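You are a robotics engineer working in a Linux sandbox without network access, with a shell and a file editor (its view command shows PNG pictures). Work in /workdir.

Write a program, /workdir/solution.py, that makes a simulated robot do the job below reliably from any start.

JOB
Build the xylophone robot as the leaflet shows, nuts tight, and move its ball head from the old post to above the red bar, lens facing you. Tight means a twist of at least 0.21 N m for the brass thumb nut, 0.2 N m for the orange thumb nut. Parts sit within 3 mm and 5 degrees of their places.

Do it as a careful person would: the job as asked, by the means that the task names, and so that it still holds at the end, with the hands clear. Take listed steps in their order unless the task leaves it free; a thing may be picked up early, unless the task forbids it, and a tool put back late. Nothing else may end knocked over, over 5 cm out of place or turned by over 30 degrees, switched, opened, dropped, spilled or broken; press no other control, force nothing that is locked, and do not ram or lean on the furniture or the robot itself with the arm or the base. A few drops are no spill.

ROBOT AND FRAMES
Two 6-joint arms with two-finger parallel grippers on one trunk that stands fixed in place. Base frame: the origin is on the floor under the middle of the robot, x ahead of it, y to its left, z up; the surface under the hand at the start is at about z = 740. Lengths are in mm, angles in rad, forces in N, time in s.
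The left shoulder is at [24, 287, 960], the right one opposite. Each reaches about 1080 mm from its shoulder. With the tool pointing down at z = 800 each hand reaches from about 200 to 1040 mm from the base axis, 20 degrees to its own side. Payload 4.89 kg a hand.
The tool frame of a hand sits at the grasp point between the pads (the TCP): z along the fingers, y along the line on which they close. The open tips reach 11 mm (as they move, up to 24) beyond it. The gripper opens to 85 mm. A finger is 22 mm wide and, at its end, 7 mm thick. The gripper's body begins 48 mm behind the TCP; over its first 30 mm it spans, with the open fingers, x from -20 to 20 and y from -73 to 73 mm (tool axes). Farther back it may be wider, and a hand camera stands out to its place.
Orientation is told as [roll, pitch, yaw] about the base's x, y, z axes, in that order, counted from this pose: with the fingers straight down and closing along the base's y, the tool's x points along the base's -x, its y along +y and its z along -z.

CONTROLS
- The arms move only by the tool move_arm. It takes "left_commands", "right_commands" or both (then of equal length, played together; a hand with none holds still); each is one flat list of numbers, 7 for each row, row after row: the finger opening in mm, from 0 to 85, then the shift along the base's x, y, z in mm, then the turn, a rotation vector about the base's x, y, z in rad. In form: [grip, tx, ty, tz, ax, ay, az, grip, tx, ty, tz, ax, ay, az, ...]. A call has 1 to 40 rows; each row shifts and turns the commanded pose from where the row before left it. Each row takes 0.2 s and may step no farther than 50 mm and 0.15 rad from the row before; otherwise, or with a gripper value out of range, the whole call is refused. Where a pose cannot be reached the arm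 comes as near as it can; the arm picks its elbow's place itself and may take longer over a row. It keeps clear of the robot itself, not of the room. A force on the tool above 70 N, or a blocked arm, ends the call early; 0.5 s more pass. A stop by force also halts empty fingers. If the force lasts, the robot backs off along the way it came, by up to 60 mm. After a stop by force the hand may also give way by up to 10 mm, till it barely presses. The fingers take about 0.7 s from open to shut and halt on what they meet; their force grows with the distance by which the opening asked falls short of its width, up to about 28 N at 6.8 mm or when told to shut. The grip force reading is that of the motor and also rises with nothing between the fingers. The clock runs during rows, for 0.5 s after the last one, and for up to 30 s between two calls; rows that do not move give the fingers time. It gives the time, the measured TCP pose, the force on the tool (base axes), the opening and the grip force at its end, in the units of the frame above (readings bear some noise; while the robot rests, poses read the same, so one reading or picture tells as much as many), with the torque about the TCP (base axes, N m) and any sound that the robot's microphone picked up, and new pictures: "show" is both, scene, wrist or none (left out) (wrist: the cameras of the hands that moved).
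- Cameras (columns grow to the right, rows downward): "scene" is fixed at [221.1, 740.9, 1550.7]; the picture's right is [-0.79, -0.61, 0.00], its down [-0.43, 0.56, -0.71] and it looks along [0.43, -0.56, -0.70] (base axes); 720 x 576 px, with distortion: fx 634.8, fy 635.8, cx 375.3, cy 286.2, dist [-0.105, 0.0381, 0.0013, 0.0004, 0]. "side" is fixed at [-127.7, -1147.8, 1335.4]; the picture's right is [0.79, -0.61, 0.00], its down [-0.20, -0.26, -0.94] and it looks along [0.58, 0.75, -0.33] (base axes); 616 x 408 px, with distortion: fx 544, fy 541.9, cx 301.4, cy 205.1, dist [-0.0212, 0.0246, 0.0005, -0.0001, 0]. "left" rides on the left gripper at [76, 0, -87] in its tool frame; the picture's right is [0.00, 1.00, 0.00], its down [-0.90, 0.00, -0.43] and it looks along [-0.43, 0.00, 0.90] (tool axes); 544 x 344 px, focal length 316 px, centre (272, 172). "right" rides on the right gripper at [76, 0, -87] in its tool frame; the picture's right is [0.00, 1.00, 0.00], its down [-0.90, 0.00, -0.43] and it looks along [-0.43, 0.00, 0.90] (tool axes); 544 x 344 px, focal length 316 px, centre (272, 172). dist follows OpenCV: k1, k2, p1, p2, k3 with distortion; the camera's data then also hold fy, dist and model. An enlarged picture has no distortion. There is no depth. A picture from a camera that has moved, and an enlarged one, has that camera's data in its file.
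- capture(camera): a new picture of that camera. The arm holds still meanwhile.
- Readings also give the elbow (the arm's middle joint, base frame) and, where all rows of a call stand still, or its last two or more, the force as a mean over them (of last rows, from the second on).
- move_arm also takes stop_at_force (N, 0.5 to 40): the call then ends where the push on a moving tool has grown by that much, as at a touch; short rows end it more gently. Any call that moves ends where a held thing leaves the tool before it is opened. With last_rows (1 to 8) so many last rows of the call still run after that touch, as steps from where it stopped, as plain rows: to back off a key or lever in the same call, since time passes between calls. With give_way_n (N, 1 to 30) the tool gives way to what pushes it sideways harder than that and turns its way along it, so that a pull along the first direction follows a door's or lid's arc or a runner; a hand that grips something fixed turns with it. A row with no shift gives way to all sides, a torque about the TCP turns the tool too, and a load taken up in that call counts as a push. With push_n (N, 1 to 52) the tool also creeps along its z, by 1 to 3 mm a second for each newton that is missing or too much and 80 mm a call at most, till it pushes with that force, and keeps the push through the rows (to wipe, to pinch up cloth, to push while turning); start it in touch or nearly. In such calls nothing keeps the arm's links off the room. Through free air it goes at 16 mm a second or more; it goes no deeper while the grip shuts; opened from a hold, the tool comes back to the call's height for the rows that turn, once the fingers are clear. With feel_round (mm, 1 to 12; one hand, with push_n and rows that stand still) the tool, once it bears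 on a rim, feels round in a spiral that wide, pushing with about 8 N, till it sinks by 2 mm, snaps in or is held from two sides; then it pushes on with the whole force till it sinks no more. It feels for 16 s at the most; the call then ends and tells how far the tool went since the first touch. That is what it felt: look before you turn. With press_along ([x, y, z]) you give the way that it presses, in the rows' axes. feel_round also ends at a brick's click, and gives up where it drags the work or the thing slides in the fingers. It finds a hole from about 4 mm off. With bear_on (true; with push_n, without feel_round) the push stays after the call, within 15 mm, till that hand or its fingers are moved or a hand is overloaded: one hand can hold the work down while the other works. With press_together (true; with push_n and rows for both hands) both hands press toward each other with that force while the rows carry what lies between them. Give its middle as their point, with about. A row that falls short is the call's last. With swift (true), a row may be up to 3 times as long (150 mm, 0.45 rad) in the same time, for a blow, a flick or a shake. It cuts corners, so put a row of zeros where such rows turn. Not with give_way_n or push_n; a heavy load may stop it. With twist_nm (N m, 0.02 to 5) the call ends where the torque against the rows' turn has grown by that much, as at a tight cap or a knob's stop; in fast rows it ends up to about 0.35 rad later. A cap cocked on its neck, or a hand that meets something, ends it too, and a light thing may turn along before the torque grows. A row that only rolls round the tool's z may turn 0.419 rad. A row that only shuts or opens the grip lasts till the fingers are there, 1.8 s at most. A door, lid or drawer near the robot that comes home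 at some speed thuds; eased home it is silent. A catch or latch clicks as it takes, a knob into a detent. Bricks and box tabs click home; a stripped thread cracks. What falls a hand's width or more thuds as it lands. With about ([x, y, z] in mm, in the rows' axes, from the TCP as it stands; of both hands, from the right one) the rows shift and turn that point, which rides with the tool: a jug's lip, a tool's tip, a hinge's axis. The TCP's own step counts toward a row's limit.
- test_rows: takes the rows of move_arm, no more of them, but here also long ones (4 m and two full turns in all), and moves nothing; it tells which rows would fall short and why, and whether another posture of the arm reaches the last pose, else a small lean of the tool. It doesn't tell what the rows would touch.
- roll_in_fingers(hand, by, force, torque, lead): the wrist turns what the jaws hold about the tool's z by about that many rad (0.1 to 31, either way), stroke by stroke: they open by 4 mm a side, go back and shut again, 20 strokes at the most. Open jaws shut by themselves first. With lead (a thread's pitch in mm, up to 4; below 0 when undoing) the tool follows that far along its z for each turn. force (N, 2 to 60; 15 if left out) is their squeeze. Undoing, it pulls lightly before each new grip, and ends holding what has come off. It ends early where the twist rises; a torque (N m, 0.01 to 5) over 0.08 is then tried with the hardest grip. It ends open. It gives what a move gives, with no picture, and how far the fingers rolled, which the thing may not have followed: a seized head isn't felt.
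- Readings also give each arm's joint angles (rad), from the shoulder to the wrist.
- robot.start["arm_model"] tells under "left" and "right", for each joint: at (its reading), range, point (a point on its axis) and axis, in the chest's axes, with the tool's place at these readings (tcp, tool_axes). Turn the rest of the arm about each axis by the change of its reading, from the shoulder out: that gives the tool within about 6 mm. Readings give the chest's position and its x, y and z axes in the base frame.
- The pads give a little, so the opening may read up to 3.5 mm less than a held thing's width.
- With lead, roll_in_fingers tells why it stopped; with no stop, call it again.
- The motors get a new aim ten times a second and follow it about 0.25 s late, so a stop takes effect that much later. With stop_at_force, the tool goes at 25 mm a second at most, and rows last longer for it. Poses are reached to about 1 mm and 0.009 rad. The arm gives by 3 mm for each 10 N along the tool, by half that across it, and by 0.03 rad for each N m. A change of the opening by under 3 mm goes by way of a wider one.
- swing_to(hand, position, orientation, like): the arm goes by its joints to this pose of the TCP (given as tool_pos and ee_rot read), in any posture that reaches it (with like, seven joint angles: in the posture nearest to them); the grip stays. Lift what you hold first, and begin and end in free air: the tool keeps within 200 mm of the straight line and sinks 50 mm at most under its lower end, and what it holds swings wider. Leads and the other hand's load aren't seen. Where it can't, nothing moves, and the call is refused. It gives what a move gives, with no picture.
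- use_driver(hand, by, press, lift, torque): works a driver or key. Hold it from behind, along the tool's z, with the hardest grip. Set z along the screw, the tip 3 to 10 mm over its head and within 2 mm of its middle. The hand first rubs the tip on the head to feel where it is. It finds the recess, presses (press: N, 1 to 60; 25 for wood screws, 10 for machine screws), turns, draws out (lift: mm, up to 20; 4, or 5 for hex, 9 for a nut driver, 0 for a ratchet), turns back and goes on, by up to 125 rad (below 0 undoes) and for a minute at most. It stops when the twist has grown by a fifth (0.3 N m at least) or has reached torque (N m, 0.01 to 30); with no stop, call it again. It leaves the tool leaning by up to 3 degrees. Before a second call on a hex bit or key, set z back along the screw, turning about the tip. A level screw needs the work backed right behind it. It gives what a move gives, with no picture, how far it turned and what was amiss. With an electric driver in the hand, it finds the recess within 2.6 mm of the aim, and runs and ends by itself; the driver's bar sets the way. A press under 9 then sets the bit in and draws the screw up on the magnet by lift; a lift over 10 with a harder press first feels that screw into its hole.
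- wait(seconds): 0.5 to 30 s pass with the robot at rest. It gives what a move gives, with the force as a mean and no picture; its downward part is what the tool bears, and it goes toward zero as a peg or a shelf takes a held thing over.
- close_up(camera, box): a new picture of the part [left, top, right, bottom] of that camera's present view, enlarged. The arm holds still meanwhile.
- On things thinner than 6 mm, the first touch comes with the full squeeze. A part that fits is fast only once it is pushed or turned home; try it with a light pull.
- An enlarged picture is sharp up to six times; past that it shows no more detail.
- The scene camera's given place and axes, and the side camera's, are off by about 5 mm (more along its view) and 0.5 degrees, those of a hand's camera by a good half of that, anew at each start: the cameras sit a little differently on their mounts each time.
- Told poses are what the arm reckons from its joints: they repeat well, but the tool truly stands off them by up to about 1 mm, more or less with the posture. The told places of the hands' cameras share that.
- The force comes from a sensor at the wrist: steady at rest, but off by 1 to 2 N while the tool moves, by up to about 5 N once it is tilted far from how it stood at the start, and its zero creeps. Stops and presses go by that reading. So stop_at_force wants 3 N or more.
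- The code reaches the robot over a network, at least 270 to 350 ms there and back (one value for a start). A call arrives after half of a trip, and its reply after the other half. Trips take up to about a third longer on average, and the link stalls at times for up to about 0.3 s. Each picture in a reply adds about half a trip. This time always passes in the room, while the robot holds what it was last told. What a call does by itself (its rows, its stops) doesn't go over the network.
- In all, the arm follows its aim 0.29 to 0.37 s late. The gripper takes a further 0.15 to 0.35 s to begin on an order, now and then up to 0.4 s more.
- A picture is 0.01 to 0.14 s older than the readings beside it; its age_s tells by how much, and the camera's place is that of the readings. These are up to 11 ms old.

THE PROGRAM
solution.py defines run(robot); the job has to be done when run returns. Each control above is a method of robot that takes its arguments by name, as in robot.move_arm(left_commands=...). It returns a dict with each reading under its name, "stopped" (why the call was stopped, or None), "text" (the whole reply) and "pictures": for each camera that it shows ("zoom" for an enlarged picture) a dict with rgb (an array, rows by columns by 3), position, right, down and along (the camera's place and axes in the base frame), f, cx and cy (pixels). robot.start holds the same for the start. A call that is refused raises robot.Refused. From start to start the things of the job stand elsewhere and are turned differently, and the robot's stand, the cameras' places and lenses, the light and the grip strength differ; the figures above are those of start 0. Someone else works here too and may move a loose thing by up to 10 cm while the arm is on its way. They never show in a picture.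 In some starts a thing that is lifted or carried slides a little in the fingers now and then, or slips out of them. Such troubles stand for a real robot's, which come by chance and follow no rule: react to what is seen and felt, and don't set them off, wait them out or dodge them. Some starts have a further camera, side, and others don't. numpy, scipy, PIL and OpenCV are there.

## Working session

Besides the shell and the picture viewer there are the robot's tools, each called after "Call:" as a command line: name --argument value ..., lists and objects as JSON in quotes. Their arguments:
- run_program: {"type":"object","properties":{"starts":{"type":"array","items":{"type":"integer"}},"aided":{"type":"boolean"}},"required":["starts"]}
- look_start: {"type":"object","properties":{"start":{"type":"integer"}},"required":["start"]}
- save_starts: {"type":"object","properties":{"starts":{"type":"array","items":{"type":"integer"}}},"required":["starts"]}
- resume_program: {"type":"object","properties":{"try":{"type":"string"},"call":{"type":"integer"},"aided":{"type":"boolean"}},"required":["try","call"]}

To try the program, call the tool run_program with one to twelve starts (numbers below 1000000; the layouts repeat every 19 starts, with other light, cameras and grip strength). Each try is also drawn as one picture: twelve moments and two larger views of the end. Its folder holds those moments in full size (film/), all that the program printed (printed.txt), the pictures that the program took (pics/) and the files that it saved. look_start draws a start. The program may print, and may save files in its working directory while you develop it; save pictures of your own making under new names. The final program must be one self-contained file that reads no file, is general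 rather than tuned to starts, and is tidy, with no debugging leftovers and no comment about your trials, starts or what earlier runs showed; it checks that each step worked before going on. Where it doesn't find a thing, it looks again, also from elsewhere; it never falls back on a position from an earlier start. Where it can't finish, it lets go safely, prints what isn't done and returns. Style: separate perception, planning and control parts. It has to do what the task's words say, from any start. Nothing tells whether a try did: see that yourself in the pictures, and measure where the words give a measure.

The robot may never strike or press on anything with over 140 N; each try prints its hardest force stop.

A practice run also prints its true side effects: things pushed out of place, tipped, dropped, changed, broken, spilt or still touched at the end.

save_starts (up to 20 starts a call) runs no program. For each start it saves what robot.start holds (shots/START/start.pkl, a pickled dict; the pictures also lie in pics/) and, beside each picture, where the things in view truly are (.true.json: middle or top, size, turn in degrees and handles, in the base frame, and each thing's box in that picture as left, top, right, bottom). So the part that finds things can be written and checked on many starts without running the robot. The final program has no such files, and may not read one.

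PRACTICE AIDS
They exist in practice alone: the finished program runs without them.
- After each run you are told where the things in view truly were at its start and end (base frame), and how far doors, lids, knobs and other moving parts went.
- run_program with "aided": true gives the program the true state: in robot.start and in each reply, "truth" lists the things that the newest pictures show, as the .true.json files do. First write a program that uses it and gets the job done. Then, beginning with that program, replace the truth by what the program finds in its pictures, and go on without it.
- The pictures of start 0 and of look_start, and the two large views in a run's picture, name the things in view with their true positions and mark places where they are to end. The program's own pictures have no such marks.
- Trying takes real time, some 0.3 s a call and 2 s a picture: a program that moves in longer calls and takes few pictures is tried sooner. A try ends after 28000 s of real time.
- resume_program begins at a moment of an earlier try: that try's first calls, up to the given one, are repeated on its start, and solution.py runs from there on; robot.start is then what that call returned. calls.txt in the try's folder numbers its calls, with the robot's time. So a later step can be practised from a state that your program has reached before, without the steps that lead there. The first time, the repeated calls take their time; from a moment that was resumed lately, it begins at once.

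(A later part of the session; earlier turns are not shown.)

Call:
run_program --starts '[1000,1001,1002,1003,1004,1005,1006,1007,1008,1009]'

```text
start 1000: the program ran to its end; ended at 963 s after 338 calls; force stops 0; side effects: none; picture: runs/038_start1000/film.png
truly, at the start (base frame, mm): neck column middle [791.0, -295.0, 767.0], turned 150.0 degrees; lower neck link middle [680.0, -334.0, 758.0], turned -171.0 degrees; upper neck link middle [526.0, -311.0, 758.0], turned -46.0 degrees; head collar middle [629.0, -414.0, 746.0], turned 60.0 degrees; ball head middle [740.0, -221.0, 832.0], turned 180.0 degrees; striker carriage middle [716.0, 488.0, 755.0], turned -15.0 degrees; striker solenoid middle [870.0, 393.0, 760.0], turned -170.0 degrees; striker mallet middle [521.0, 213.0, 757.0], turned -88.0 degrees; striker carriage middle [717.0, 261.0, 755.0], turned 47.0 degrees; striker solenoid middle [816.0, 379.0, 760.0], turned 58.0 degrees; striker mallet middle [519.0, 275.0, 757.0], turned -88.0 degrees; striker carriage middle [584.0, 476.0, 755.0], turned 3.0 degrees; striker solenoid middle [435.0, 55.0, 760.0], turned -13.0 degrees; striker mallet middle [517.0, 337.0, 757.0], turned -88.0 degrees; brass thumb nut middle [883.0, -348.0, 747.0], turned -147.0 degrees; orange thumb nut middle [801.0, -547.0, 747.0], turned 123.0 degrees
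truly, at the end (base frame, mm): neck column middle [735.0, -117.0, 807.0], turned 173.0 degrees; lower neck link middle [706.0, -146.0, 853.0], turned -136.0 degrees; upper neck link middle [646.0, -145.0, 865.0], turned 134.0 degrees; head collar middle [616.0, -115.0, 865.0], turned 90.0 degrees; ball head middle [615.0, -115.0, 897.0], turned -90.0 degrees; striker carriage middle [739.0, 49.0, 795.0], turned -90.0 degrees; striker solenoid middle [756.0, 115.0, 815.0], turned -171.0 degrees; striker mallet middle [676.0, -17.0, 801.0], turned -90.0 degrees; striker carriage middle [739.0, 114.0, 795.0], turned -90.0 degrees; striker solenoid middle [755.0, 50.0, 815.0], turned 60.0 degrees; striker mallet middle [676.0, 49.0, 801.0], turned -90.0 degrees; striker carriage middle [739.0, -17.0, 795.0], turned -90.0 degrees; striker solenoid middle [756.0, -17.0, 815.0], turned -16.0 degrees; striker mallet middle [676.0, 114.0, 801.0], turned -91.0 degrees; brass thumb nut middle [736.0, -116.0, 854.0], turned 155.0 degrees; orange thumb nut middle [675.0, -176.0, 866.0], turned 133.0 degrees
the xylophone robot is built

start 1001: the program ran to its end; ended at 1014 s after 356 calls; force stops 0; side effects: none; picture: runs/038_start1001/film.png
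truly, at the start (base frame, mm): neck column middle [586.0, -244.0, 767.0], turned -117.0 degrees; lower neck link middle [510.0, -255.0, 758.0], turned -110.0 degrees; upper neck link middle [715.0, -362.0, 758.0], turned -24.0 degrees; head collar middle [727.0, -463.0, 746.0], turned -48.0 degrees; ball head middle [740.0, -121.0, 832.0], turned 180.0 degrees; striker carriage middle [982.0, 433.0, 755.0], turned -153.0 degrees; striker solenoid middle [732.0, 386.0, 760.0], turned -125.0 degrees; striker mallet middle [602.0, 326.0, 757.0], turned -92.0 degrees; striker carriage middle [366.0, 213.0, 755.0], turned 75.0 degrees; striker solenoid middle [481.0, 271.0, 760.0], turned 151.0 degrees; striker mallet middle [604.0, 387.0, 757.0], turned -92.0 degrees; striker carriage middle [737.0, 442.0, 755.0], turned 62.0 degrees; striker solenoid middle [657.0, 584.0, 760.0], turned 29.0 degrees; striker mallet middle [607.0, 449.0, 757.0], turned -92.0 degrees; brass thumb nut middle [765.0, -211.0, 747.0], turned 45.0 degrees; orange thumb nut middle [884.0, -215.0, 747.0], turned 71.0 degrees
truly, at the end (base frame, mm): neck column middle [736.0, -16.0, 807.0], turned -97.0 degrees; lower neck link middle [706.0, -46.0, 853.0], turned -136.0 degrees; upper neck link middle [646.0, -46.0, 865.0], turned 134.0 degrees; head collar middle [617.0, -15.0, 865.0], turned -17.0 degrees; ball head middle [615.0, -15.0, 897.0], turned -90.0 degrees; striker carriage middle [739.0, 214.0, 795.0], turned -90.0 degrees; striker solenoid middle [756.0, 83.0, 815.0], turned -150.0 degrees; striker mallet middle [676.0, 83.0, 801.0], turned -90.0 degrees; striker carriage middle [739.0, 149.0, 795.0], turned -90.0 degrees; striker solenoid middle [756.0, 214.0, 815.0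], turned 153.0 degrees; striker mallet middle [676.0, 148.0, 801.0], turned -90.0 degrees; striker carriage middle [739.0, 83.0, 795.0], turned -90.0 degrees; striker solenoid middle [756.0, 149.0, 815.0], turned 30.0 degrees; striker mallet middle [676.0, 215.0, 801.0], turned -91.0 degrees; brass thumb nut middle [736.0, -16.0, 854.0], turned -33.0 degrees; orange thumb nut middle [676.0, -76.0, 866.0], turned -81.0 degrees
the xylophone robot is built

start 1002: the program ran to its end; ended at 1072 s after 375 calls; force stops 0; side effects: none; picture: runs/038_start1002/film.png
truly, at the start (base frame, mm): neck column middle [666.0, -235.0, 767.0], turned 163.0 degrees; lower neck link middle [543.0, -200.0, 758.0], turned 5.0 degrees; upper neck link middle [862.0, -363.0, 758.0], turned 94.0 degrees; ball head middle [740.0, -121.0, 832.0], turned 180.0 degrees; striker carriage middle [796.0, 21.0, 755.0], turned -168.0 degrees; striker solenoid middle [769.0, 461.0, 760.0], turned 107.0 degrees; striker mallet middle [633.0, 298.0, 757.0], turned -79.0 degrees; striker carriage middle [611.0, 501.0, 755.0], turned -82.0 degrees; striker solenoid middle [463.0, 294.0, 760.0], turned -104.0 degrees; striker mallet middle [622.0, 359.0, 757.0], turned -79.0 degrees; striker carriage middle [750.0, 324.0, 755.0], turned 167.0 degrees; striker solenoid middle [798.0, 292.0, 760.0], turned 26.0 degrees; striker mallet middle [610.0, 419.0, 757.0], turned -79.0 degrees; brass thumb nut middle [724.0, -172.0, 747.0], turned 4.0 degrees; orange thumb nut middle [449.0, -26.0, 747.0], turned -129.0 degrees; mallet rest middle [631.0, 360.0, 748.0], turned -79.0 degrees
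truly, at the end (base frame, mm): neck column middle [736.0, -16.0, 807.0], turned 171.0 degrees; lower neck link middle [706.0, -46.0, 853.0], turned -136.0 degrees; upper neck link middle [646.0, -46.0, 865.0], turned 134.0 degrees; head collar middle [616.0, -16.0, 865.0], turned 127.0 degrees; ball head middle [615.0, -15.0, 897.0], turned -90.0 degrees; striker carriage middle [739.0, 214.0, 795.0], turned -90.0 degrees; striker solenoid middle [756.0, 150.0, 815.0], turned 107.0 degrees; striker mallet middle [676.0, 83.0, 801.0], turned -91.0 degrees; striker carriage middle [739.0, 83.0, 795.0], turned -90.0 degrees; striker solenoid middle [756.0, 215.0, 815.0], turned -99.0 degrees; striker mallet middle [676.0, 214.0, 801.0], turned -90.0 degrees; striker carriage middle [739.0, 149.0, 795.0], turned -90.0 degrees; striker solenoid middle [755.0, 83.0, 815.0], turned -74.0 degrees; striker mallet middle [676.0, 149.0, 801.0], turned -90.0 degrees; brass thumb nut middle [736.0, -16.0, 854.0], turned 54.0 degrees; orange thumb nut middle [676.0, -76.0, 866.0], turned -100.0 degrees
the lower link is not as it was seen
the xylophone robot is built

start 1003: the program ran to its end; ended at 781 s after 385 calls; force stops 0; side effects: none; picture: runs/038_start1003/film.png
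truly, at the start (base frame, mm): neck column middle [672.0, -250.0, 767.0], turned -29.0 degrees; lower neck link middle [459.0, 26.0, 758.0], turned 131.0 degrees; upper neck link middle [563.0, -48.0, 758.0], turned 98.0 degrees; head collar middle [667.0, -142.0, 746.0], turned 63.0 degrees; ball head middle [790.0, -21.0, 832.0], turned 180.0 degrees; striker carriage middle [493.0, 261.0, 755.0], turned 140.0 degrees; striker solenoid middle [517.0, 633.0, 760.0], turned -30.0 degrees; striker mallet middle [520.0, 365.0, 757.0], turned -95.0 degrees; striker carriage middle [703.0, 613.0, 755.0], turned 101.0 degrees; striker solenoid middle [829.0, 381.0, 760.0], turned -147.0 degrees; striker mallet middle [525.0, 427.0, 757.0], turned -95.0 degrees; striker carriage middle [907.0, 564.0, 755.0], turned -119.0 degrees; striker solenoid middle [682.0, 399.0, 760.0], turned 97.0 degrees; striker mallet middle [530.0, 488.0, 757.0], turned -95.0 degrees; brass thumb nut middle [811.0, -371.0, 747.0], turned -24.0 degrees; orange thumb nut middle [944.0, -255.0, 747.0], turned -72.0 degrees
truly, at the end (base frame, mm): neck column middle [786.0, 84.0, 807.0], turned -13.0 degrees; lower neck link middle [755.0, 53.0, 851.0], turned -135.0 degrees; upper neck link middle [563.0, -48.0, 758.0], turned 98.0 degrees; head collar middle [667.0, -142.0, 746.0], turned 63.0 degrees; ball head middle [790.0, -21.0, 832.0], turned 180.0 degrees; striker carriage middle [789.0, 314.0, 795.0], turned -90.0 degrees; striker solenoid middle [806.0, 249.0, 815.0], turned -31.0 degrees; striker mallet middle [726.0, 314.0, 801.0], turned -90.0 degrees; striker carriage middle [789.0, 249.0, 795.0], turned -90.0 degrees; striker solenoid middle [805.0, 314.0, 815.0], turned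 -172.0 degrees; striker mallet middle [726.0, 249.0, 801.0], turned -91.0 degrees; striker carriage middle [789.0, 183.0, 795.0], turned -90.0 degrees; striker solenoid middle [805.0, 183.0, 815.0], turned 97.0 degrees; striker mallet middle [726.0, 183.0, 801.0], turned -90.0 degrees; brass thumb nut middle [825.0, -336.0, 747.0], turned -23.0 degrees; orange thumb nut middle [944.0, -255.0, 747.0], turned -72.0 degrees
giving up on the brass nut
not done: brass nut, upper link, orange nut, collar, head

start 1004: the program ran to its end; ended at 1192 s after 406 calls; force stops 0; side effects: none; picture: runs/038_start1004/film.png
truly, at the start (base frame, mm): neck column middle [966.0, -305.0, 767.0], turned 17.0 degrees; lower neck link middle [721.0, -219.0, 758.0], turned 20.0 degrees; upper neck link middle [524.0, -129.0, 758.0], turned -101.0 degrees; head collar middle [578.0, -354.0, 746.0], turned -136.0 degrees; ball head middle [740.0, -121.0, 832.0], turned 180.0 degrees; striker carriage middle [796.0, 392.0, 755.0], turned -119.0 degrees; striker solenoid middle [533.0, 83.0, 760.0], turned -61.0 degrees; striker mallet middle [637.0, 312.0, 757.0], turned -71.0 degrees; striker carriage middle [430.0, 406.0, 755.0], turned 64.0 degrees; striker solenoid middle [710.0, 557.0, 760.0], turned -6.0 degrees; striker mallet middle [616.0, 371.0, 757.0], turned -71.0 degrees; striker carriage middle [607.0, 517.0, 755.0], turned -48.0 degrees; striker solenoid middle [798.0, 107.0, 760.0], turned -38.0 degrees; striker mallet middle [596.0, 429.0, 757.0], turned -71.0 degrees; brass thumb nut middle [779.0, -326.0, 747.0], turned 94.0 degrees; orange thumb nut middle [406.0, -225.0, 747.0], turned 94.0 degrees
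truly, at the end (base frame, mm): neck column middle [736.0, -17.0, 807.0], turned 38.0 degrees; lower neck link middle [706.0, -46.0, 853.0], turned -136.0 degrees; upper neck link middle [646.0, -45.0, 865.0], turned 134.0 degrees; head collar middle [616.0, -15.0, 865.0], turned -105.0 degrees; ball head middle [615.0, -15.0, 897.0], turned -90.0 degrees; striker carriage middle [739.0, 149.0, 795.0], turned -90.0 degrees; striker solenoid middle [755.0, 149.0, 815.0], turned -61.0 degrees; striker mallet middle [676.0, 82.0, 801.0], turned -90.0 degrees; striker carriage middle [739.0, 215.0, 795.0], turned -90.0 degrees; striker solenoid middle [756.0, 215.0, 815.0], turned -5.0 degrees; striker mallet middle [676.0, 215.0, 801.0], turned -90.0 degrees; striker carriage middle [739.0, 83.0, 795.0], turned -90.0 degrees; striker solenoid middle [756.0, 83.0, 815.0], turned -53.0 degrees; striker mallet middle [676.0, 149.0, 801.0], turned -90.0 degrees; brass thumb nut middle [736.0, -16.0, 854.0], turned 39.0 degrees; orange thumb nut middle [675.0, -76.0, 866.0], turned 89.0 degrees
the carriage is not as it was seen
the orange nut slipped out of the fingers
the xylophone robot is built

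start 1005: the program ran to its end; ended at 1119 s after 369 calls; force stops 0; side effects: none; picture: runs/038_start1005/film.png
truly, at the start (base frame, mm): neck column middle [861.0, -312.0, 767.0], turned -8.0 degrees; lower neck link middle [754.0, -255.0, 758.0], turned 111.0 degrees; upper neck link middle [977.0, -252.0, 758.0], turned -12.0 degrees; head collar middle [856.0, -250.0, 746.0], turned 80.0 degrees; ball head middle [840.0, -121.0, 832.0], turned 180.0 degrees; striker carriage middle [897.0, 298.0, 755.0], turned -102.0 degrees; striker solenoid middle [972.0, 287.0, 760.0], turned 66.0 degrees; striker mallet middle [576.0, 283.0, 757.0], turned -104.0 degrees; striker carriage middle [752.0, 509.0, 755.0], turned -95.0 degrees; striker solenoid middle [775.0, 351.0, 760.0], turned -57.0 degrees; striker mallet middle [591.0, 344.0, 757.0], turned -104.0 degrees; striker carriage middle [1040.0, 362.0, 755.0], turned 159.0 degrees; striker solenoid middle [886.0, 180.0, 760.0], turned -83.0 degrees; striker mallet middle [606.0, 404.0, 757.0], turned -104.0 degrees; brass thumb nut middle [949.0, -386.0, 747.0], turned -83.0 degrees; orange thumb nut middle [857.0, -385.0, 747.0], turned -97.0 degrees
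truly, at the end (base frame, mm): neck column middle [836.0, -16.0, 807.0], turned 6.0 degrees; lower neck link middle [806.0, -46.0, 853.0], turned -136.0 degrees; upper neck link middle [746.0, -45.0, 865.0], turned 133.0 degrees; head collar middle [717.0, -14.0, 865.0], turned 66.0 degrees; ball head middle [715.0, -14.0, 897.0], turned -90.0 degrees; striker carriage middle [839.0, 149.0, 795.0], turned -90.0 degrees; striker solenoid middle [855.0, 149.0, 815.0], turned 61.0 degrees; striker mallet middle [776.0, 83.0, 801.0], turned -90.0 degrees; striker carriage middle [839.0, 83.0, 795.0], turned -90.0 degrees; striker solenoid middle [856.0, 84.0, 815.0], turned -71.0 degrees; striker mallet middle [776.0, 150.0, 801.0], turned -90.0 degrees; striker carriage middle [839.0, 215.0, 795.0], turned -90.0 degrees; striker solenoid middle [856.0, 215.0, 815.0], turned -84.0 degrees; striker mallet middle [776.0, 215.0, 801.0], turned -90.0 degrees; brass thumb nut middle [836.0, -16.0, 854.0], turned -143.0 degrees; orange thumb nut middle [775.0, -75.0, 866.0], turned -84.0 degrees
the fingers met something on the way to the carriage
the xylophone robot is built

start 1006: the program ran to its end; ended at 1340 s after 474 calls; force stops 0; side effects: none; picture: runs/038_start1006/film.png
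truly, at the start (base frame, mm): neck column middle [909.0, -406.0, 767.0], turned -157.0 degrees; lower neck link middle [720.0, -358.0, 758.0], turned 56.0 degrees; upper neck link middle [464.0, -320.0, 758.0], turned 123.0 degrees; head collar middle [814.0, -284.0, 746.0], turned -169.0 degrees; ball head middle [740.0, -221.0, 832.0], turned 180.0 degrees; striker carriage middle [737.0, 185.0, 755.0], turned 9.0 degrees; striker solenoid middle [431.0, 307.0, 760.0], turned -159.0 degrees; striker mallet middle [609.0, 192.0, 757.0], turned -78.0 degrees; striker carriage middle [655.0, 417.0, 755.0], turned -28.0 degrees; striker solenoid middle [857.0, 210.0, 760.0], turned -5.0 degrees; striker mallet middle [595.0, 252.0, 757.0], turned -78.0 degrees; striker carriage middle [812.0, 283.0, 755.0], turned 166.0 degrees; striker solenoid middle [747.0, 277.0, 760.0], turned 148.0 degrees; striker mallet middle [582.0, 313.0, 757.0], turned -78.0 degrees; brass thumb nut middle [598.0, -372.0, 747.0], turned 152.0 degrees; orange thumb nut middle [525.0, -201.0, 747.0], turned -82.0 degrees
truly, at the end (base frame, mm): neck column middle [736.0, -116.0, 807.0], turned -142.0 degrees; lower neck link middle [706.0, -146.0, 853.0], turned -136.0 degrees; upper neck link middle [646.0, -146.0, 865.0], turned 134.0 degrees; head collar middle [616.0, -115.0, 865.0], turned -151.0 degrees; ball head middle [615.0, -115.0, 897.0], turned -90.0 degrees; striker carriage middle [739.0, 49.0, 795.0], turned -90.0 degrees; striker solenoid middle [756.0, 50.0, 815.0], turned -159.0 degrees; striker mallet middle [676.0, -17.0, 801.0], turned -90.0 degrees; striker carriage middle [739.0, -17.0, 795.0], turned -90.0 degrees; striker solenoid middle [755.0, -16.0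, 815.0], turned -12.0 degrees; striker mallet middle [676.0, 115.0, 801.0], turned -91.0 degrees; striker carriage middle [739.0, 115.0, 795.0], turned -90.0 degrees; striker solenoid middle [755.0, 115.0, 815.0], turned -149.0 degrees; striker mallet middle [676.0, 49.0, 801.0], turned -91.0 degrees; brass thumb nut middle [736.0, -116.0, 854.0], turned 97.0 degrees; orange thumb nut middle [676.0, -176.0, 866.0], turned -112.0 degrees
the carriage slipped out of the fingers
the solenoid slipped out of the fingers
the xylophone robot is built

start 1007: the program ran to its end; ended at 1042 s after 365 calls; force stops 0; side effects: none; picture: runs/038_start1007/film.png
truly, at the start (base frame, mm): neck column middle [796.0, -100.0, 767.0], turned 95.0 degrees; lower neck link middle [724.0, -340.0, 758.0], turned -100.0 degrees; upper neck link middle [468.0, -219.0, 758.0], turned 35.0 degrees; head collar middle [854.0, -477.0, 746.0], turned -106.0 degrees; ball head middle [740.0, -221.0, 832.0], turned 180.0 degrees; striker carriage middle [885.0, 444.0, 755.0], turned 137.0 degrees; striker solenoid middle [791.0, 102.0, 760.0], turned 140.0 degrees; striker mallet middle [647.0, 214.0, 757.0], turned -92.0 degrees; striker carriage middle [367.0, 315.0, 755.0], turned 115.0 degrees; striker solenoid middle [760.0, 174.0, 760.0], turned -57.0 degrees; striker mallet middle [649.0, 276.0, 757.0], turned -92.0 degrees; striker carriage middle [678.0, 402.0, 755.0], turned -73.0 degrees; striker solenoid middle [749.0, 269.0, 760.0], turned 153.0 degrees; striker mallet middle [652.0, 338.0, 757.0], turned -92.0 degrees; brass thumb nut middle [627.0, -420.0, 747.0], turned -157.0 degrees; orange thumb nut middle [699.0, -509.0, 747.0], turned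 -49.0 degrees
truly, at the end (base frame, mm): neck column middle [736.0, -117.0, 807.0], turned 110.0 degrees; lower neck link middle [706.0, -146.0, 853.0], turned -135.0 degrees; upper neck link middle [646.0, -146.0, 865.0], turned 134.0 degrees; head collar middle [616.0, -116.0, 865.0], turned 170.0 degrees; ball head middle [615.0, -116.0, 897.0], turned -90.0 degrees; striker carriage middle [739.0, 48.0, 795.0], turned -90.0 degrees; striker solenoid middle [755.0, 114.0, 815.0], turned 126.0 degrees; striker mallet middle [676.0, -17.0, 801.0], turned -91.0 degrees; striker carriage middle [739.0, 114.0, 795.0], turned -90.0 degrees; striker solenoid middle [755.0, -17.0, 815.0], turned -127.0 degrees; striker mallet middle [676.0, 114.0, 801.0], turned -91.0 degrees; striker carriage middle [739.0, -17.0, 795.0], turned -90.0 degrees; striker solenoid middle [755.0, 49.0, 815.0], turned 141.0 degrees; striker mallet middle [676.0, 49.0, 801.0], turned -91.0 degrees; brass thumb nut middle [736.0, -116.0, 854.0], turned 145.0 degrees; orange thumb nut middle [676.0, -176.0, 866.0], turned -34.0 degrees
the solenoid is not as it was seen
the collar slipped out of the fingers
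the xylophone robot is built

start 1008: the program ran to its end; ended at 1111 s after 415 calls; force stops 0; side effects: none; picture: runs/038_start1008/film.png
truly, at the start (base frame, mm): neck column middle [631.0, -362.0, 767.0], turned 71.0 degrees; lower neck link middle [967.0, -272.0, 758.0], turned -139.0 degrees; upper neck link middle [684.0, -516.0, 758.0], turned -156.0 degrees; head collar middle [773.0, -291.0, 746.0], turned 120.0 degrees; ball head middle [790.0, -171.0, 832.0], turned 180.0 degrees; striker carriage middle [977.0, 382.0, 755.0], turned 110.0 degrees; striker solenoid middle [543.0, 194.0, 760.0], turned 18.0 degrees; striker mallet middle [656.0, 297.0, 757.0], turned -99.0 degrees; striker carriage middle [868.0, 373.0, 755.0], turned -172.0 degrees; striker solenoid middle [498.0, 305.0, 760.0], turned 140.0 degrees; striker mallet middle [665.0, 358.0, 757.0], turned -99.0 degrees; striker carriage middle [835.0, 491.0, 755.0], turned 102.0 degrees; striker solenoid middle [793.0, 239.0, 760.0], turned 131.0 degrees; striker mallet middle [674.0, 420.0, 757.0], turned -99.0 degrees; brass thumb nut middle [710.0, -262.0, 747.0], turned -131.0 degrees; orange thumb nut middle [632.0, -309.0, 747.0], turned -69.0 degrees
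truly, at the end (base frame, mm): neck column middle [786.0, -66.0, 807.0], turned 82.0 degrees; lower neck link middle [756.0, -96.0, 853.0], turned -136.0 degrees; upper neck link middle [696.0, -95.0, 865.0], turned 133.0 degrees; head collar middle [666.0, -64.0, 865.0], turned 106.0 degrees; ball head middle [665.0, -64.0, 897.0], turned -93.0 degrees; striker carriage middle [789.0, 165.0, 795.0], turned -90.0 degrees; striker solenoid middle [805.0, 99.0, 815.0], turned 14.0 degrees; striker mallet middle [726.0, 32.0, 801.0], turned -91.0 degrees; striker carriage middle [789.0, 32.0, 795.0], turned -90.0 degrees; striker solenoid middle [806.0, 165.0, 815.0], turned 155.0 degrees; striker mallet middle [726.0, 99.0, 801.0], turned -90.0 degrees; striker carriage middle [789.0, 99.0, 795.0], turned -91.0 degrees; striker solenoid middle [806.0, 33.0, 815.0], turned 159.0 degrees; striker mallet middle [726.0, 165.0, 801.0], turned -91.0 degrees; brass thumb nut middle [786.0, -66.0, 854.0], turned 141.0 degrees; orange thumb nut middle [725.0, -125.0, 866.0], turned -36.0 degrees
the carriage slipped out of the fingers
the brass nut slipped out of the fingers
the xylophone robot is built

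start 1009: the program ran to its end; ended at 1030 s after 374 calls; force stops 0; side effects: none; picture: runs/038_start1009/film.png
truly, at the start (base frame, mm): neck column middle [519.0, -222.0, 767.0], turned 153.0 degrees; lower neck link middle [482.0, 126.0, 758.0], turned 116.0 degrees; upper neck link middle [728.0, -389.0, 758.0], turned -159.0 degrees; head collar middle [925.0, -316.0, 746.0], turned 100.0 degrees; ball head middle [740.0, -71.0, 832.0], turned 180.0 degrees; striker carriage middle [867.0, 565.0, 755.0], turned 21.0 degrees; striker solenoid middle [681.0, 488.0, 760.0], turned -55.0 degrees; striker mallet middle [550.0, 373.0, 757.0], turned -109.0 degrees; striker carriage middle [744.0, 534.0, 755.0], turned -99.0 degrees; striker solenoid middle [803.0, 103.0, 760.0], turned 82.0 degrees; striker mallet middle [569.0, 431.0, 757.0], turned -109.0 degrees; striker carriage middle [452.0, 489.0, 755.0], turned 85.0 degrees; striker solenoid middle [779.0, 410.0, 760.0], turned 50.0 degrees; striker mallet middle [589.0, 490.0, 757.0], turned -109.0 degrees; brass thumb nut middle [751.0, -164.0, 747.0], turned 48.0 degrees; orange thumb nut middle [475.0, 0.0, 747.0], turned -177.0 degrees
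truly, at the end (base frame, mm): neck column middle [737.0, 34.0, 807.0], turned 173.0 degrees; lower neck link middle [706.0, 4.0, 853.0], turned -136.0 degrees; upper neck link middle [646.0, 5.0, 865.0], turned 133.0 degrees; head collar middle [617.0, 36.0, 865.0], turned 115.0 degrees; ball head middle [616.0, 36.0, 897.0], turned -90.0 degrees; striker carriage middle [739.0, 199.0, 795.0], turned -90.0 degrees; striker solenoid middle [756.0, 265.0, 815.0], turned -56.0 degrees; striker mallet middle [676.0, 265.0, 801.0], turned -91.0 degrees; striker carriage middle [739.0, 133.0, 795.0], turned -90.0 degrees; striker solenoid middle [756.0, 198.0, 815.0], turned 98.0 degrees; striker mallet middle [676.0, 133.0, 801.0], turned -90.0 degrees; striker carriage middle [739.0, 265.0, 795.0], turned -90.0 degrees; striker solenoid middle [756.0, 133.0, 815.0], turned 34.0 degrees; striker mallet middle [676.0, 199.0, 801.0], turned -91.0 degrees; brass thumb nut middle [736.0, 34.0, 854.0], turned -51.0 degrees; orange thumb nut middle [675.0, -25.0, 866.0], turned 138.0 degrees
the brass nut slipped out of the fingers
the xylophone robot is built
```

```bash
cd /workdir; ls runs | tail -15; ls runs/038_start1003; cat runs/038_start1003/printed.txt; wc -l runs/038_start1003/calls.txt; md5sum solution.py; wc -l dev/src/*
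```

```text
033_start44
034_start44
035_start44
036_start44
037_start44
038_start1000
038_start1001
038_start1002
038_start1003
038_start1004
038_start1005
038_start1006
038_start1007
038_start1008
038_start1009
calls.txt
film
film.png
pics
printed.txt
solution.py
giving up on the brass nut
not done: brass nut, upper link, orange nut, collar, head
385 runs/038_start1003/calls.txt
e46f84a38cf4fd9c6026c21c8f93e681  solution.py
  290 dev/src/1_geometry.py
  256 dev/src/2_catalogue.py
  316 dev/src/3_perception.py
  274 dev/src/4_search.py
  366 dev/src/5_planning.py
  290 dev/src/6_control.py
  247 dev/src/7_job.py
 2039 total
```

```bash
cd /workdir; cat dev/src/5_planning.py
```

```text
# ======================================================================================
# Planning
# ======================================================================================

DOWN = np.diag([-1.0, 1.0, -1.0, 1.0])


def tool_pose(place, yaw=0.0, pitch=0.0):
    """At no yaw and pitch the fingers point down and the camera is on the robot's side."""
    return pose(place, yaw, pitch) @ DOWN


@functools.lru_cache(None)
def hand_skin(opening):
    return np.r_[fingers(opening).skin(4), HAND_BACK.skin(12)]


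class Reach:
    """The poses that one arm can take."""

    def __init__(self, side, shoulder, scene, missed):
        self.sign, self.shoulder, self.scene = (1 if side == "left" else -1), shoulder, scene
        self.missed = missed  # poses that the arm has fallen short of

    def wrist(self, place, along):
        """The axis of the wrist's middle joint, and how far the arm is stretched."""
        point = place - 242 * along - self.shoulder
        offset = np.arcsin(133 / max(133, np.hypot(*point[:2])))
        azimuth = np.arctan2(point[1], point[0]) + self.sign * offset
        x, y = -np.sin(azimuth), np.cos(azimuth)
        normal, axis = np.array([x, y, 0]), np.array([[0, 0, y], [0, 0, -x], [-y, x, 0]]) @ along
        axis /= norm(axis)
        return axis, norm(point + 100 * axis - normal * (normal @ point))

    def roll(self, T):
        axis = self.wrist(T[:3, 3], T[:3, 2])[0]
        return np.arctan2(axis @ T[:3, 1], axis @ T[:3, 0])

    def crossing(self, T):
        """How far the wrist is from the shoulder, toward the robot's other side."""
        return self.sign * (self.shoulder - T[:3, 3] + 242 * T[:3, 2])[1]

    def allows(self, T, leeway=0.0):
        """Whether the pose is well within the joints' ranges, with the wrist clear of things."""
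        axis, stretch = self.wrist(T[:3, 3], T[:3, 2])
        joint = T[:3, 3] - 242 * T[:3, 2] + 100 * axis
        room = 100 if joint[2] > 260 else min(joint[2], self.scene.gap(joint[None], enough=100))
        return (290 - 60 * leeway < stretch < 805 + 6 * leeway and room > 95 - 20 * leeway
                and abs(self.roll(T)) < 2.92 + 0.08 * leeway
                and self.crossing(T) < 680 + 50 * leeway
                and (leeway or not any(is_near(T, other, 40) for other in self.missed)))

    def between(self, A, B, shares):
        """Poses on the straight way from A to B that keep the last joint within its range."""
        poses, rolls = [], (self.roll(A), self.roll(B))
        for share in shares:
            mixed = A + share * (B - A)
            place, along = mixed[:3, 3], unit(mixed[:3, 2])
            unrolled = from_axes(place, np.cross(along, self.wrist(place, along)[0]), along)
            poses.append(unrolled @ pose(yaw=-rolls[0] - share * (rolls[1] - rolls[0])))
        return poses

    def steps(self, A, B, length, angle):
        """The way from A to B in steps of at most this length and angle."""
        count = int(max(norm(B[:3, 3] - A[:3, 3]) / length, norm(turn_between(A, B)) / angle)) + 1
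        for _ in range(4):
            poses = self.between(A, B, np.arange(1, count + 1) / count)
            widest = max(norm(turn_between(*pair)) for pair in zip([A] + poses, poses))
            if widest <= angle:
                break
            count = int(count * min(4, widest / angle)) + 1
        return poses


class Scene:
    """All that is known to stand on the table."""

    def __init__(self):
        self.bodies = [Body("xylophone", np.eye(4), fixed=True)]
        self.clue = None  # where a part was last known to be that has gone missing

    def loose(self, kind=None):
        return [body for body in self.bodies if not body.fixed and kind in (None, body.kind)]

    def lose(self, body):
        """Forgets a part that is not as it seemed, so that it is looked for again."""
        if body in self.bodies:
            self.bodies.remove(body)
        self.clue = body.middle

    def gap(self, points, skip=(), enough=30.0):
        """The least distance from the points to any thing or to the wall behind the table."""
        low, high = points.min(0), points.max(0)
        least = min(enough, TABLE[1, 0] + 25 - high[0])
        for body in self.bodies:
            shape, middle = body.shape, body.middle
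            if body in skip or norm(middle - middle.clip(low, high)) > shape.radius + least:
                continue
            local = apply(inv(body.T), points)
            near = (abs(local - shape.middle) < np.ptp(shape.corners, axis=0) / 2 + enough).all(1)
            if near.any():
                least = min(least, shape.distance(local[near]).min())
        return least


def plan_route(scene, reach, skin, start, goal, margin=12.0):
    """Tool poses that lead from start to goal with the skin's points clear of everything.

    Longer ways go high enough to pass over loose parts that are not where they were seen.
    """
    def gap(T):
        points = apply(T, skin)
        return min(scene.gap(points), points[:, 2].min())

    known, ends = {}, [(T[:3, 3], gap(T) - 1.5) for T in (start, goal)]

    def needed(T):
        """The margin, or less near an end of the way that is closer to things itself."""
        return min(margin, *(there + max(0, norm(T[:3, 3] - place) - 60) / 4
                             + norm(T[:2, 3] - place[:2]) / 8 for place, there in ends))

    def is_clear(A, B):
        key = A.tobytes() + B.tobytes()
        if key not in known:
            poses = reach.steps(A, B, 10, 0.08)
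            known[key] = (all(reach.allows(T, leeway=1) for T in poses[len(poses) // 8:])
                          and all(gap(T) > needed(T) for T in poses[::-3] + poses))
        return known[key]

    def exits(T, height):
        """Ways from a pose up to a height, each with its drawback."""
        rise = max(0, height - T[2, 3])
        toward = unit((reach.shoulder - T[:3, 3]) * [1, 1, 0])
        ways = [(pull / 2, [shifted(T, rise * Z + pull * toward)]) for pull in (0, 70, 180)]
        if rise > 40:
            half = backed_off(T, rise / 2)
            ways += [(20 + pull / 2, [half, shifted(half, rise / 2 * Z + pull * toward)])
                     for pull in (0, 90)]
        return ways

    low, high = sorted((start[2, 3], goal[2, 3]))
    if norm((goal - start)[:2, 3]) > 30:
        low = max(low, 68 - min((skin @ T[2, :3]).min() for T in (start, goal)))
        high = max(low, high)
    routes = []
    for height in [low, high, *np.arange(high + 25, 400, 35)]:
        pairs = itertools.product(exits(start, height), exits(goal, height))
        for (cost, up), (more, down) in pairs:
            route = [start, *up, *down[::-1], goal]
            length = sum(norm(B[:3, 3] - A[:3, 3]) for A, B in zip(route, route[1:]))
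            routes.append((length + height + cost + more, route))
    for _, route in sorted(routes, key=by_cost):
        legs = [(A, B) for A, B in zip(route, route[1:]) if not np.allclose(A, B)]
        if all(is_clear(*leg) for leg in legs):
            return [leg[1] for leg in legs]
    return None


def viewpoints(scene, reach, skin, target, distance, yaw=0.0, pitch=0.0, row=120):
    """Free tool poses, the nearest to the wished one first, that show target in a picture row."""
    ray = unit(np.array([0, (row - PICTURE[1] / 2) / FOCAL, 1]))
    in_tool = apply(CAMERA_MOUNT, distance * ray)
    changes = grid(span(3.0, 0.5), span(0.6, 0.15))
    for more_yaw, more_pitch in sorted(changes, key=lambda c: abs(c[0]) + 2.5 * abs(c[1])):
        T = tool_pose(target, yaw + more_yaw, pitch + more_pitch) @ pose(-in_tool)
        points = apply(T, skin)
        if reach.allows(T) and min(scene.gap(points), points[:, 2].min()) > 20:
            yield T


HOVER = 65  # how far back from its grasp the hand stops to look
Grasp = namedtuple("Grasp", "cost tool width opening")
Plan = namedtuple("Plan", "cost arm body grasp goal is_final")


def by_cost(option):
    return option[0]


def backed_off(tool, by):
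    return shifted(tool, -by * tool[:3, 2])


def lean_of(tool):
    return np.arccos(np.clip(-tool[2, 2], -1, 1))


def strain(reach, tool):
    stretch = reach.wrist(tool[:3, 3], tool[:3, 2])[1]
    excess = max(0, stretch - 760, 400 - stretch, reach.crossing(tool) - 590)
    return stretch / 300 + excess / 25 + 0.3 * abs(reach.roll(tool))


def hand_gap(scene, tool, opening, skip):
    """The least distance of the hand from the table and from all things but one."""
    points = apply(tool, hand_skin(opening))
    return scene.gap(points, [skip], 12) if points[:, 2].min() > 1.5 else -1.0


def nip_poses(body, nip, leans, offsets):
    """Tool poses that hold a body at a nip, each with its drawback."""
    across, point = body.T[:3, :3] @ nip.axis, apply(body.T, nip.point)
    if abs(across[2]) > 0.55:
        return
    for y, lean, dip, offset in itertools.product((across, -across), leans, (7, 4, 2), offsets):
        cos, sin = np.cos(lean), np.sin(lean)
        aside = (11 - dip / (cos + abs(sin))) * np.clip(lean / 0.5, -1, 1) + offset
        if abs(aside) < 8.5:
            behind_tip = (dip - 11 * abs(sin) + aside * sin) / cos
            in_tool = np.array([-aside, 0, fingertip(nip.width) - max(behind_tip, 2)])
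            upright = from_axes(point, y, unit(y * y[2] - Z))
            cost = nip.cost + 4 * abs(lean) + 8 * abs(y[2]) + (7 - dip) ** 2 / 3 + abs(offset) / 2
            yield upright @ pose(pitch=lean) @ pose(-in_tool), cost


def free_grasps(scene, body, tool, width, cost):
    """The grasps at a tool pose whose open fingers come down clear of everything."""
    for play in (14, 7):
        opening = int(min(85, width + play))
        hand = apply(inv(body.T) @ tool, hand_skin(opening))
        gap = hand_gap(scene, tool, opening, body)
        if gap > 1.5:
            gap = min(gap, *(hand_gap(scene, backed_off(tool, by), opening, body)
                             for by in (15, 35, HOVER)))
        if gap > 1.5 and body.shape.distance(hand).min() > 1.5:
            yield Grasp(cost + max(0, 9 - gap) ** 2 / 12 + (14 - play) / 5, tool, width, opening)
        if gap > 9:
            return


def plan_grasps(scene, arm, body, nips, leans=(0,), offsets=(0,)):
    """Yields the grasps of a body that an arm can reach, the best first."""
    reach, now, ready = arm.reach, arm.tool, []
    options = [(cost + strain(reach, tool) + 0.4 * norm(turn_between(now, tool)), tool, nip.width)
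               for nip in nips for tool, cost in nip_poses(body, nip, leans, offsets)]
    for cost, tool, width in sorted(options, key=by_cost):
        while ready and ready[0].cost < cost:
            yield ready.pop(0)
        if reach.allows(tool) and reach.allows(backed_off(tool, HOVER)):
            ready = sorted([*ready, *free_grasps(scene, body, tool, width, cost)], key=by_cost)
    yield from ready


def can_put(scene, reach, body, tool, width, way, entry):
    """Whether the hand can bring a body to this pose of the tool, let go and leave."""
    poses = tool, shifted(tool, -(entry + 12) * way), backed_off(tool, HOVER)
    return (all(reach.allows(T) for T in poses)
            and all(hand_gap(scene, T, int(width + 8), body) > 1 for T in poses))


def spins(kind, goal):
    return [goal] if KIT[kind].repeats else [goal @ pose(yaw=yaw) for yaw in span(PI, PI / 12)]


def plan_fitting(scene, arm, body, step, goal, *freedom):
    """The best way for an arm to take an upright body straight to its goal."""
    options, reach = [], arm.reach
    nips = [nip for nip in KIT[body.kind].nips if nip.firm and body.T[2, 2] > 0.95]
    for grasp in itertools.islice(plan_grasps(scene, arm, body, nips, *freedom), 60):
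        for spun in spins(body.kind, goal):
            tool = spun @ inv(body.T) @ grasp.tool
            if lean_of(tool) < step.lean - 0.02 and reach.allows(tool):
                cost = grasp.cost + strain(reach, tool) + 1 + tool[0, 0]
                options.append((Plan(cost, arm, body, grasp, spun, True), tool))
    for plan, tool in sorted(options, key=lambda option: option[0].cost):
        if can_put(scene, reach, body, tool, plan.grasp.width, step.way, step.entry):
            return plan
    return None


def free_places(scene, reach, body):
    """Poses on the open table, in easy reach and near the body, each with its drawback."""
    def is_handy(place):
        return 330 < reach.wrist(place, -Z)[1] < 720 and reach.allows(tool_pose(place))

    spots = at_height(grid(np.arange(-380, 100, 30.0), np.arange(-420, 560, 30.0)), 0)
    spots = spots[[is_handy(spot + 30 * Z) for spot in spots]]
    room = [scene.gap(spot[None] + 5 * Z, [body], body.shape.radius + 65) for spot in spots]
    spots = spots[np.argsort(norm(spots - body.middle, axis=1) / 10 - room)][:4]
    return [(k, pose(spot, yaw)) for k, spot in enumerate(spots) for yaw in span(PI, PI / 4)[1:]]


def can_right(scene, reach, body, goal):
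    """Whether the hand could lean in from the top of a body that lies on its side at this pose."""
    place, yaw = apply(goal, body.shape.middle) + 25 * Z, np.arctan2(goal[1, 2], goal[0, 2])
    return any(reach.allows(T) and reach.allows(backed_off(T, HOVER + 20))
               and hand_gap(scene, T, 50, body) > 1
               for T in (tool_pose(place, yaw, 0.8), tool_pose(place, yaw + PI, -0.8)))


def plan_setting_down(scene, reach, body, held, width, places, liked, budget=np.inf):
    """Where to set down a body that is at this pose in the tool, as upright and as liked as can be.

    A link may be left leaning so far that it tips over onto its underside, and a nut or the
    collar a few mm over the table, if the fingertips touch first.
    """
    across, options = held[1, :3], []
    ups, hand = KIT[body.kind].rests, apply(inv(held), hand_skin(int(width + 8)))
    if not KIT[body.kind].repeats and abs(across[2]) < 0.5:
        ups = [Z, unit(np.cross(across, Z)), unit(np.cross(Z, across)), *ups[2:]]
    elif body.kind.endswith("link"):
        ups = ups + [unit(0.8 * Z + side) for side in (Y, -Y)] + [unit(Z + X), unit(Z - X)]
    for up in ups:
        rise = max(0, (body.shape.corners @ up).min() - (hand @ up).min() + 1.6)
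        lean = np.arccos(np.clip(-up @ held[2, :3], -1, 1))
        no_gain = up[2] < min(0.9, body.T[2, 2] + 0.5)
        least = 20 * norm(up - Z) + rise + 2 * lean + 40 * no_gain
        if least > budget or lean > 1.1 or rise > (6 if body.shape.radius < 20 else 0):
            continue
        rest = resting(body.shape, up)
        for drawback, place in places:
            goal = place @ rest
            tool = shifted(goal @ inv(held), rise * Z)
            drawback += KIT[body.kind].repeats * norm((liked - goal)[:3, :3]) / 2
            options.append((least + drawback + strain(reach, tool), goal, tool))
    for cost, goal, tool in sorted(options, key=by_cost):
        if (cost < budget and can_put(scene, reach, body, tool, width, -Z, 0)
                and (abs(goal[2, 2]) > 0.5 or can_right(scene, reach, body, goal))):
            return cost, goal
    return None


def plan_regrasp(scene, arm, body, goal):
    """The best way for an arm to take a body to an open place, and to right it if it lies."""
    plan, reach = None, arm.reach
    places = free_places(scene, reach, body)
    for grasp in plan_grasps(scene, arm, body, KIT[body.kind].nips, span(1.05, 0.15), span(5, 5)):
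        budget = plan.cost - grasp.cost - 6 if plan else np.inf
        if budget < (2 if body.T[2, 2] > -0.5 else 30):
            break
        held = inv(grasp.tool) @ body.T
        found = plan_setting_down(scene, reach, body, held, grasp.width, places, goal, budget)
        if found:
            plan = Plan(grasp.cost + found[0] + 4, arm, body, grasp, found[1], False)
    return plan


def plan_taking(scene, arms, bodies, step, goal):
    """Which of the bodies to take for a step, with which arm, how, and where to."""
    def rank(plan):
        nearness = norm(plan.body.middle - plan.arm.tool[:3, 3]) / 60
        return plan.cost + min(nearness, 4) + 40 * max(0, 0.55 - plan.body.sureness)

    def is_poor(plans):
        return not any(plan and plan.grasp.cost < 7 for plan in plans)

    pairs = list(itertools.product(arms, bodies))
    plans = [plan_regrasp(scene, arm, body, goal) for arm, body in pairs if body.askew]
    if any(plans):
        return min(filter(None, plans), key=rank)
    plans = [plan_fitting(scene, *pair, step, goal) for pair in pairs]
    if is_poor(plans) and not step.thread:
        plans += [plan_fitting(scene, *pair, step, goal, span(0.3, 0.15), span(5, 5))
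                  for pair in pairs]
    if is_poor(plans):
        plans += [plan_regrasp(scene, *pair, goal) for pair in pairs]
    return min(filter(None, plans), key=rank, default=None)


def plan_step(scene, arms, step, goal):
    """Parts that lie askew go first, by way of the open table, where their pose is certain."""
    bodies = scene.loose(step.kind)
    return (plan_taking(scene, arms, [body for body in bodies if body.askew], step, goal)
            or plan_taking(scene, arms, [body for body in bodies if not body.askew], step, goal))
```

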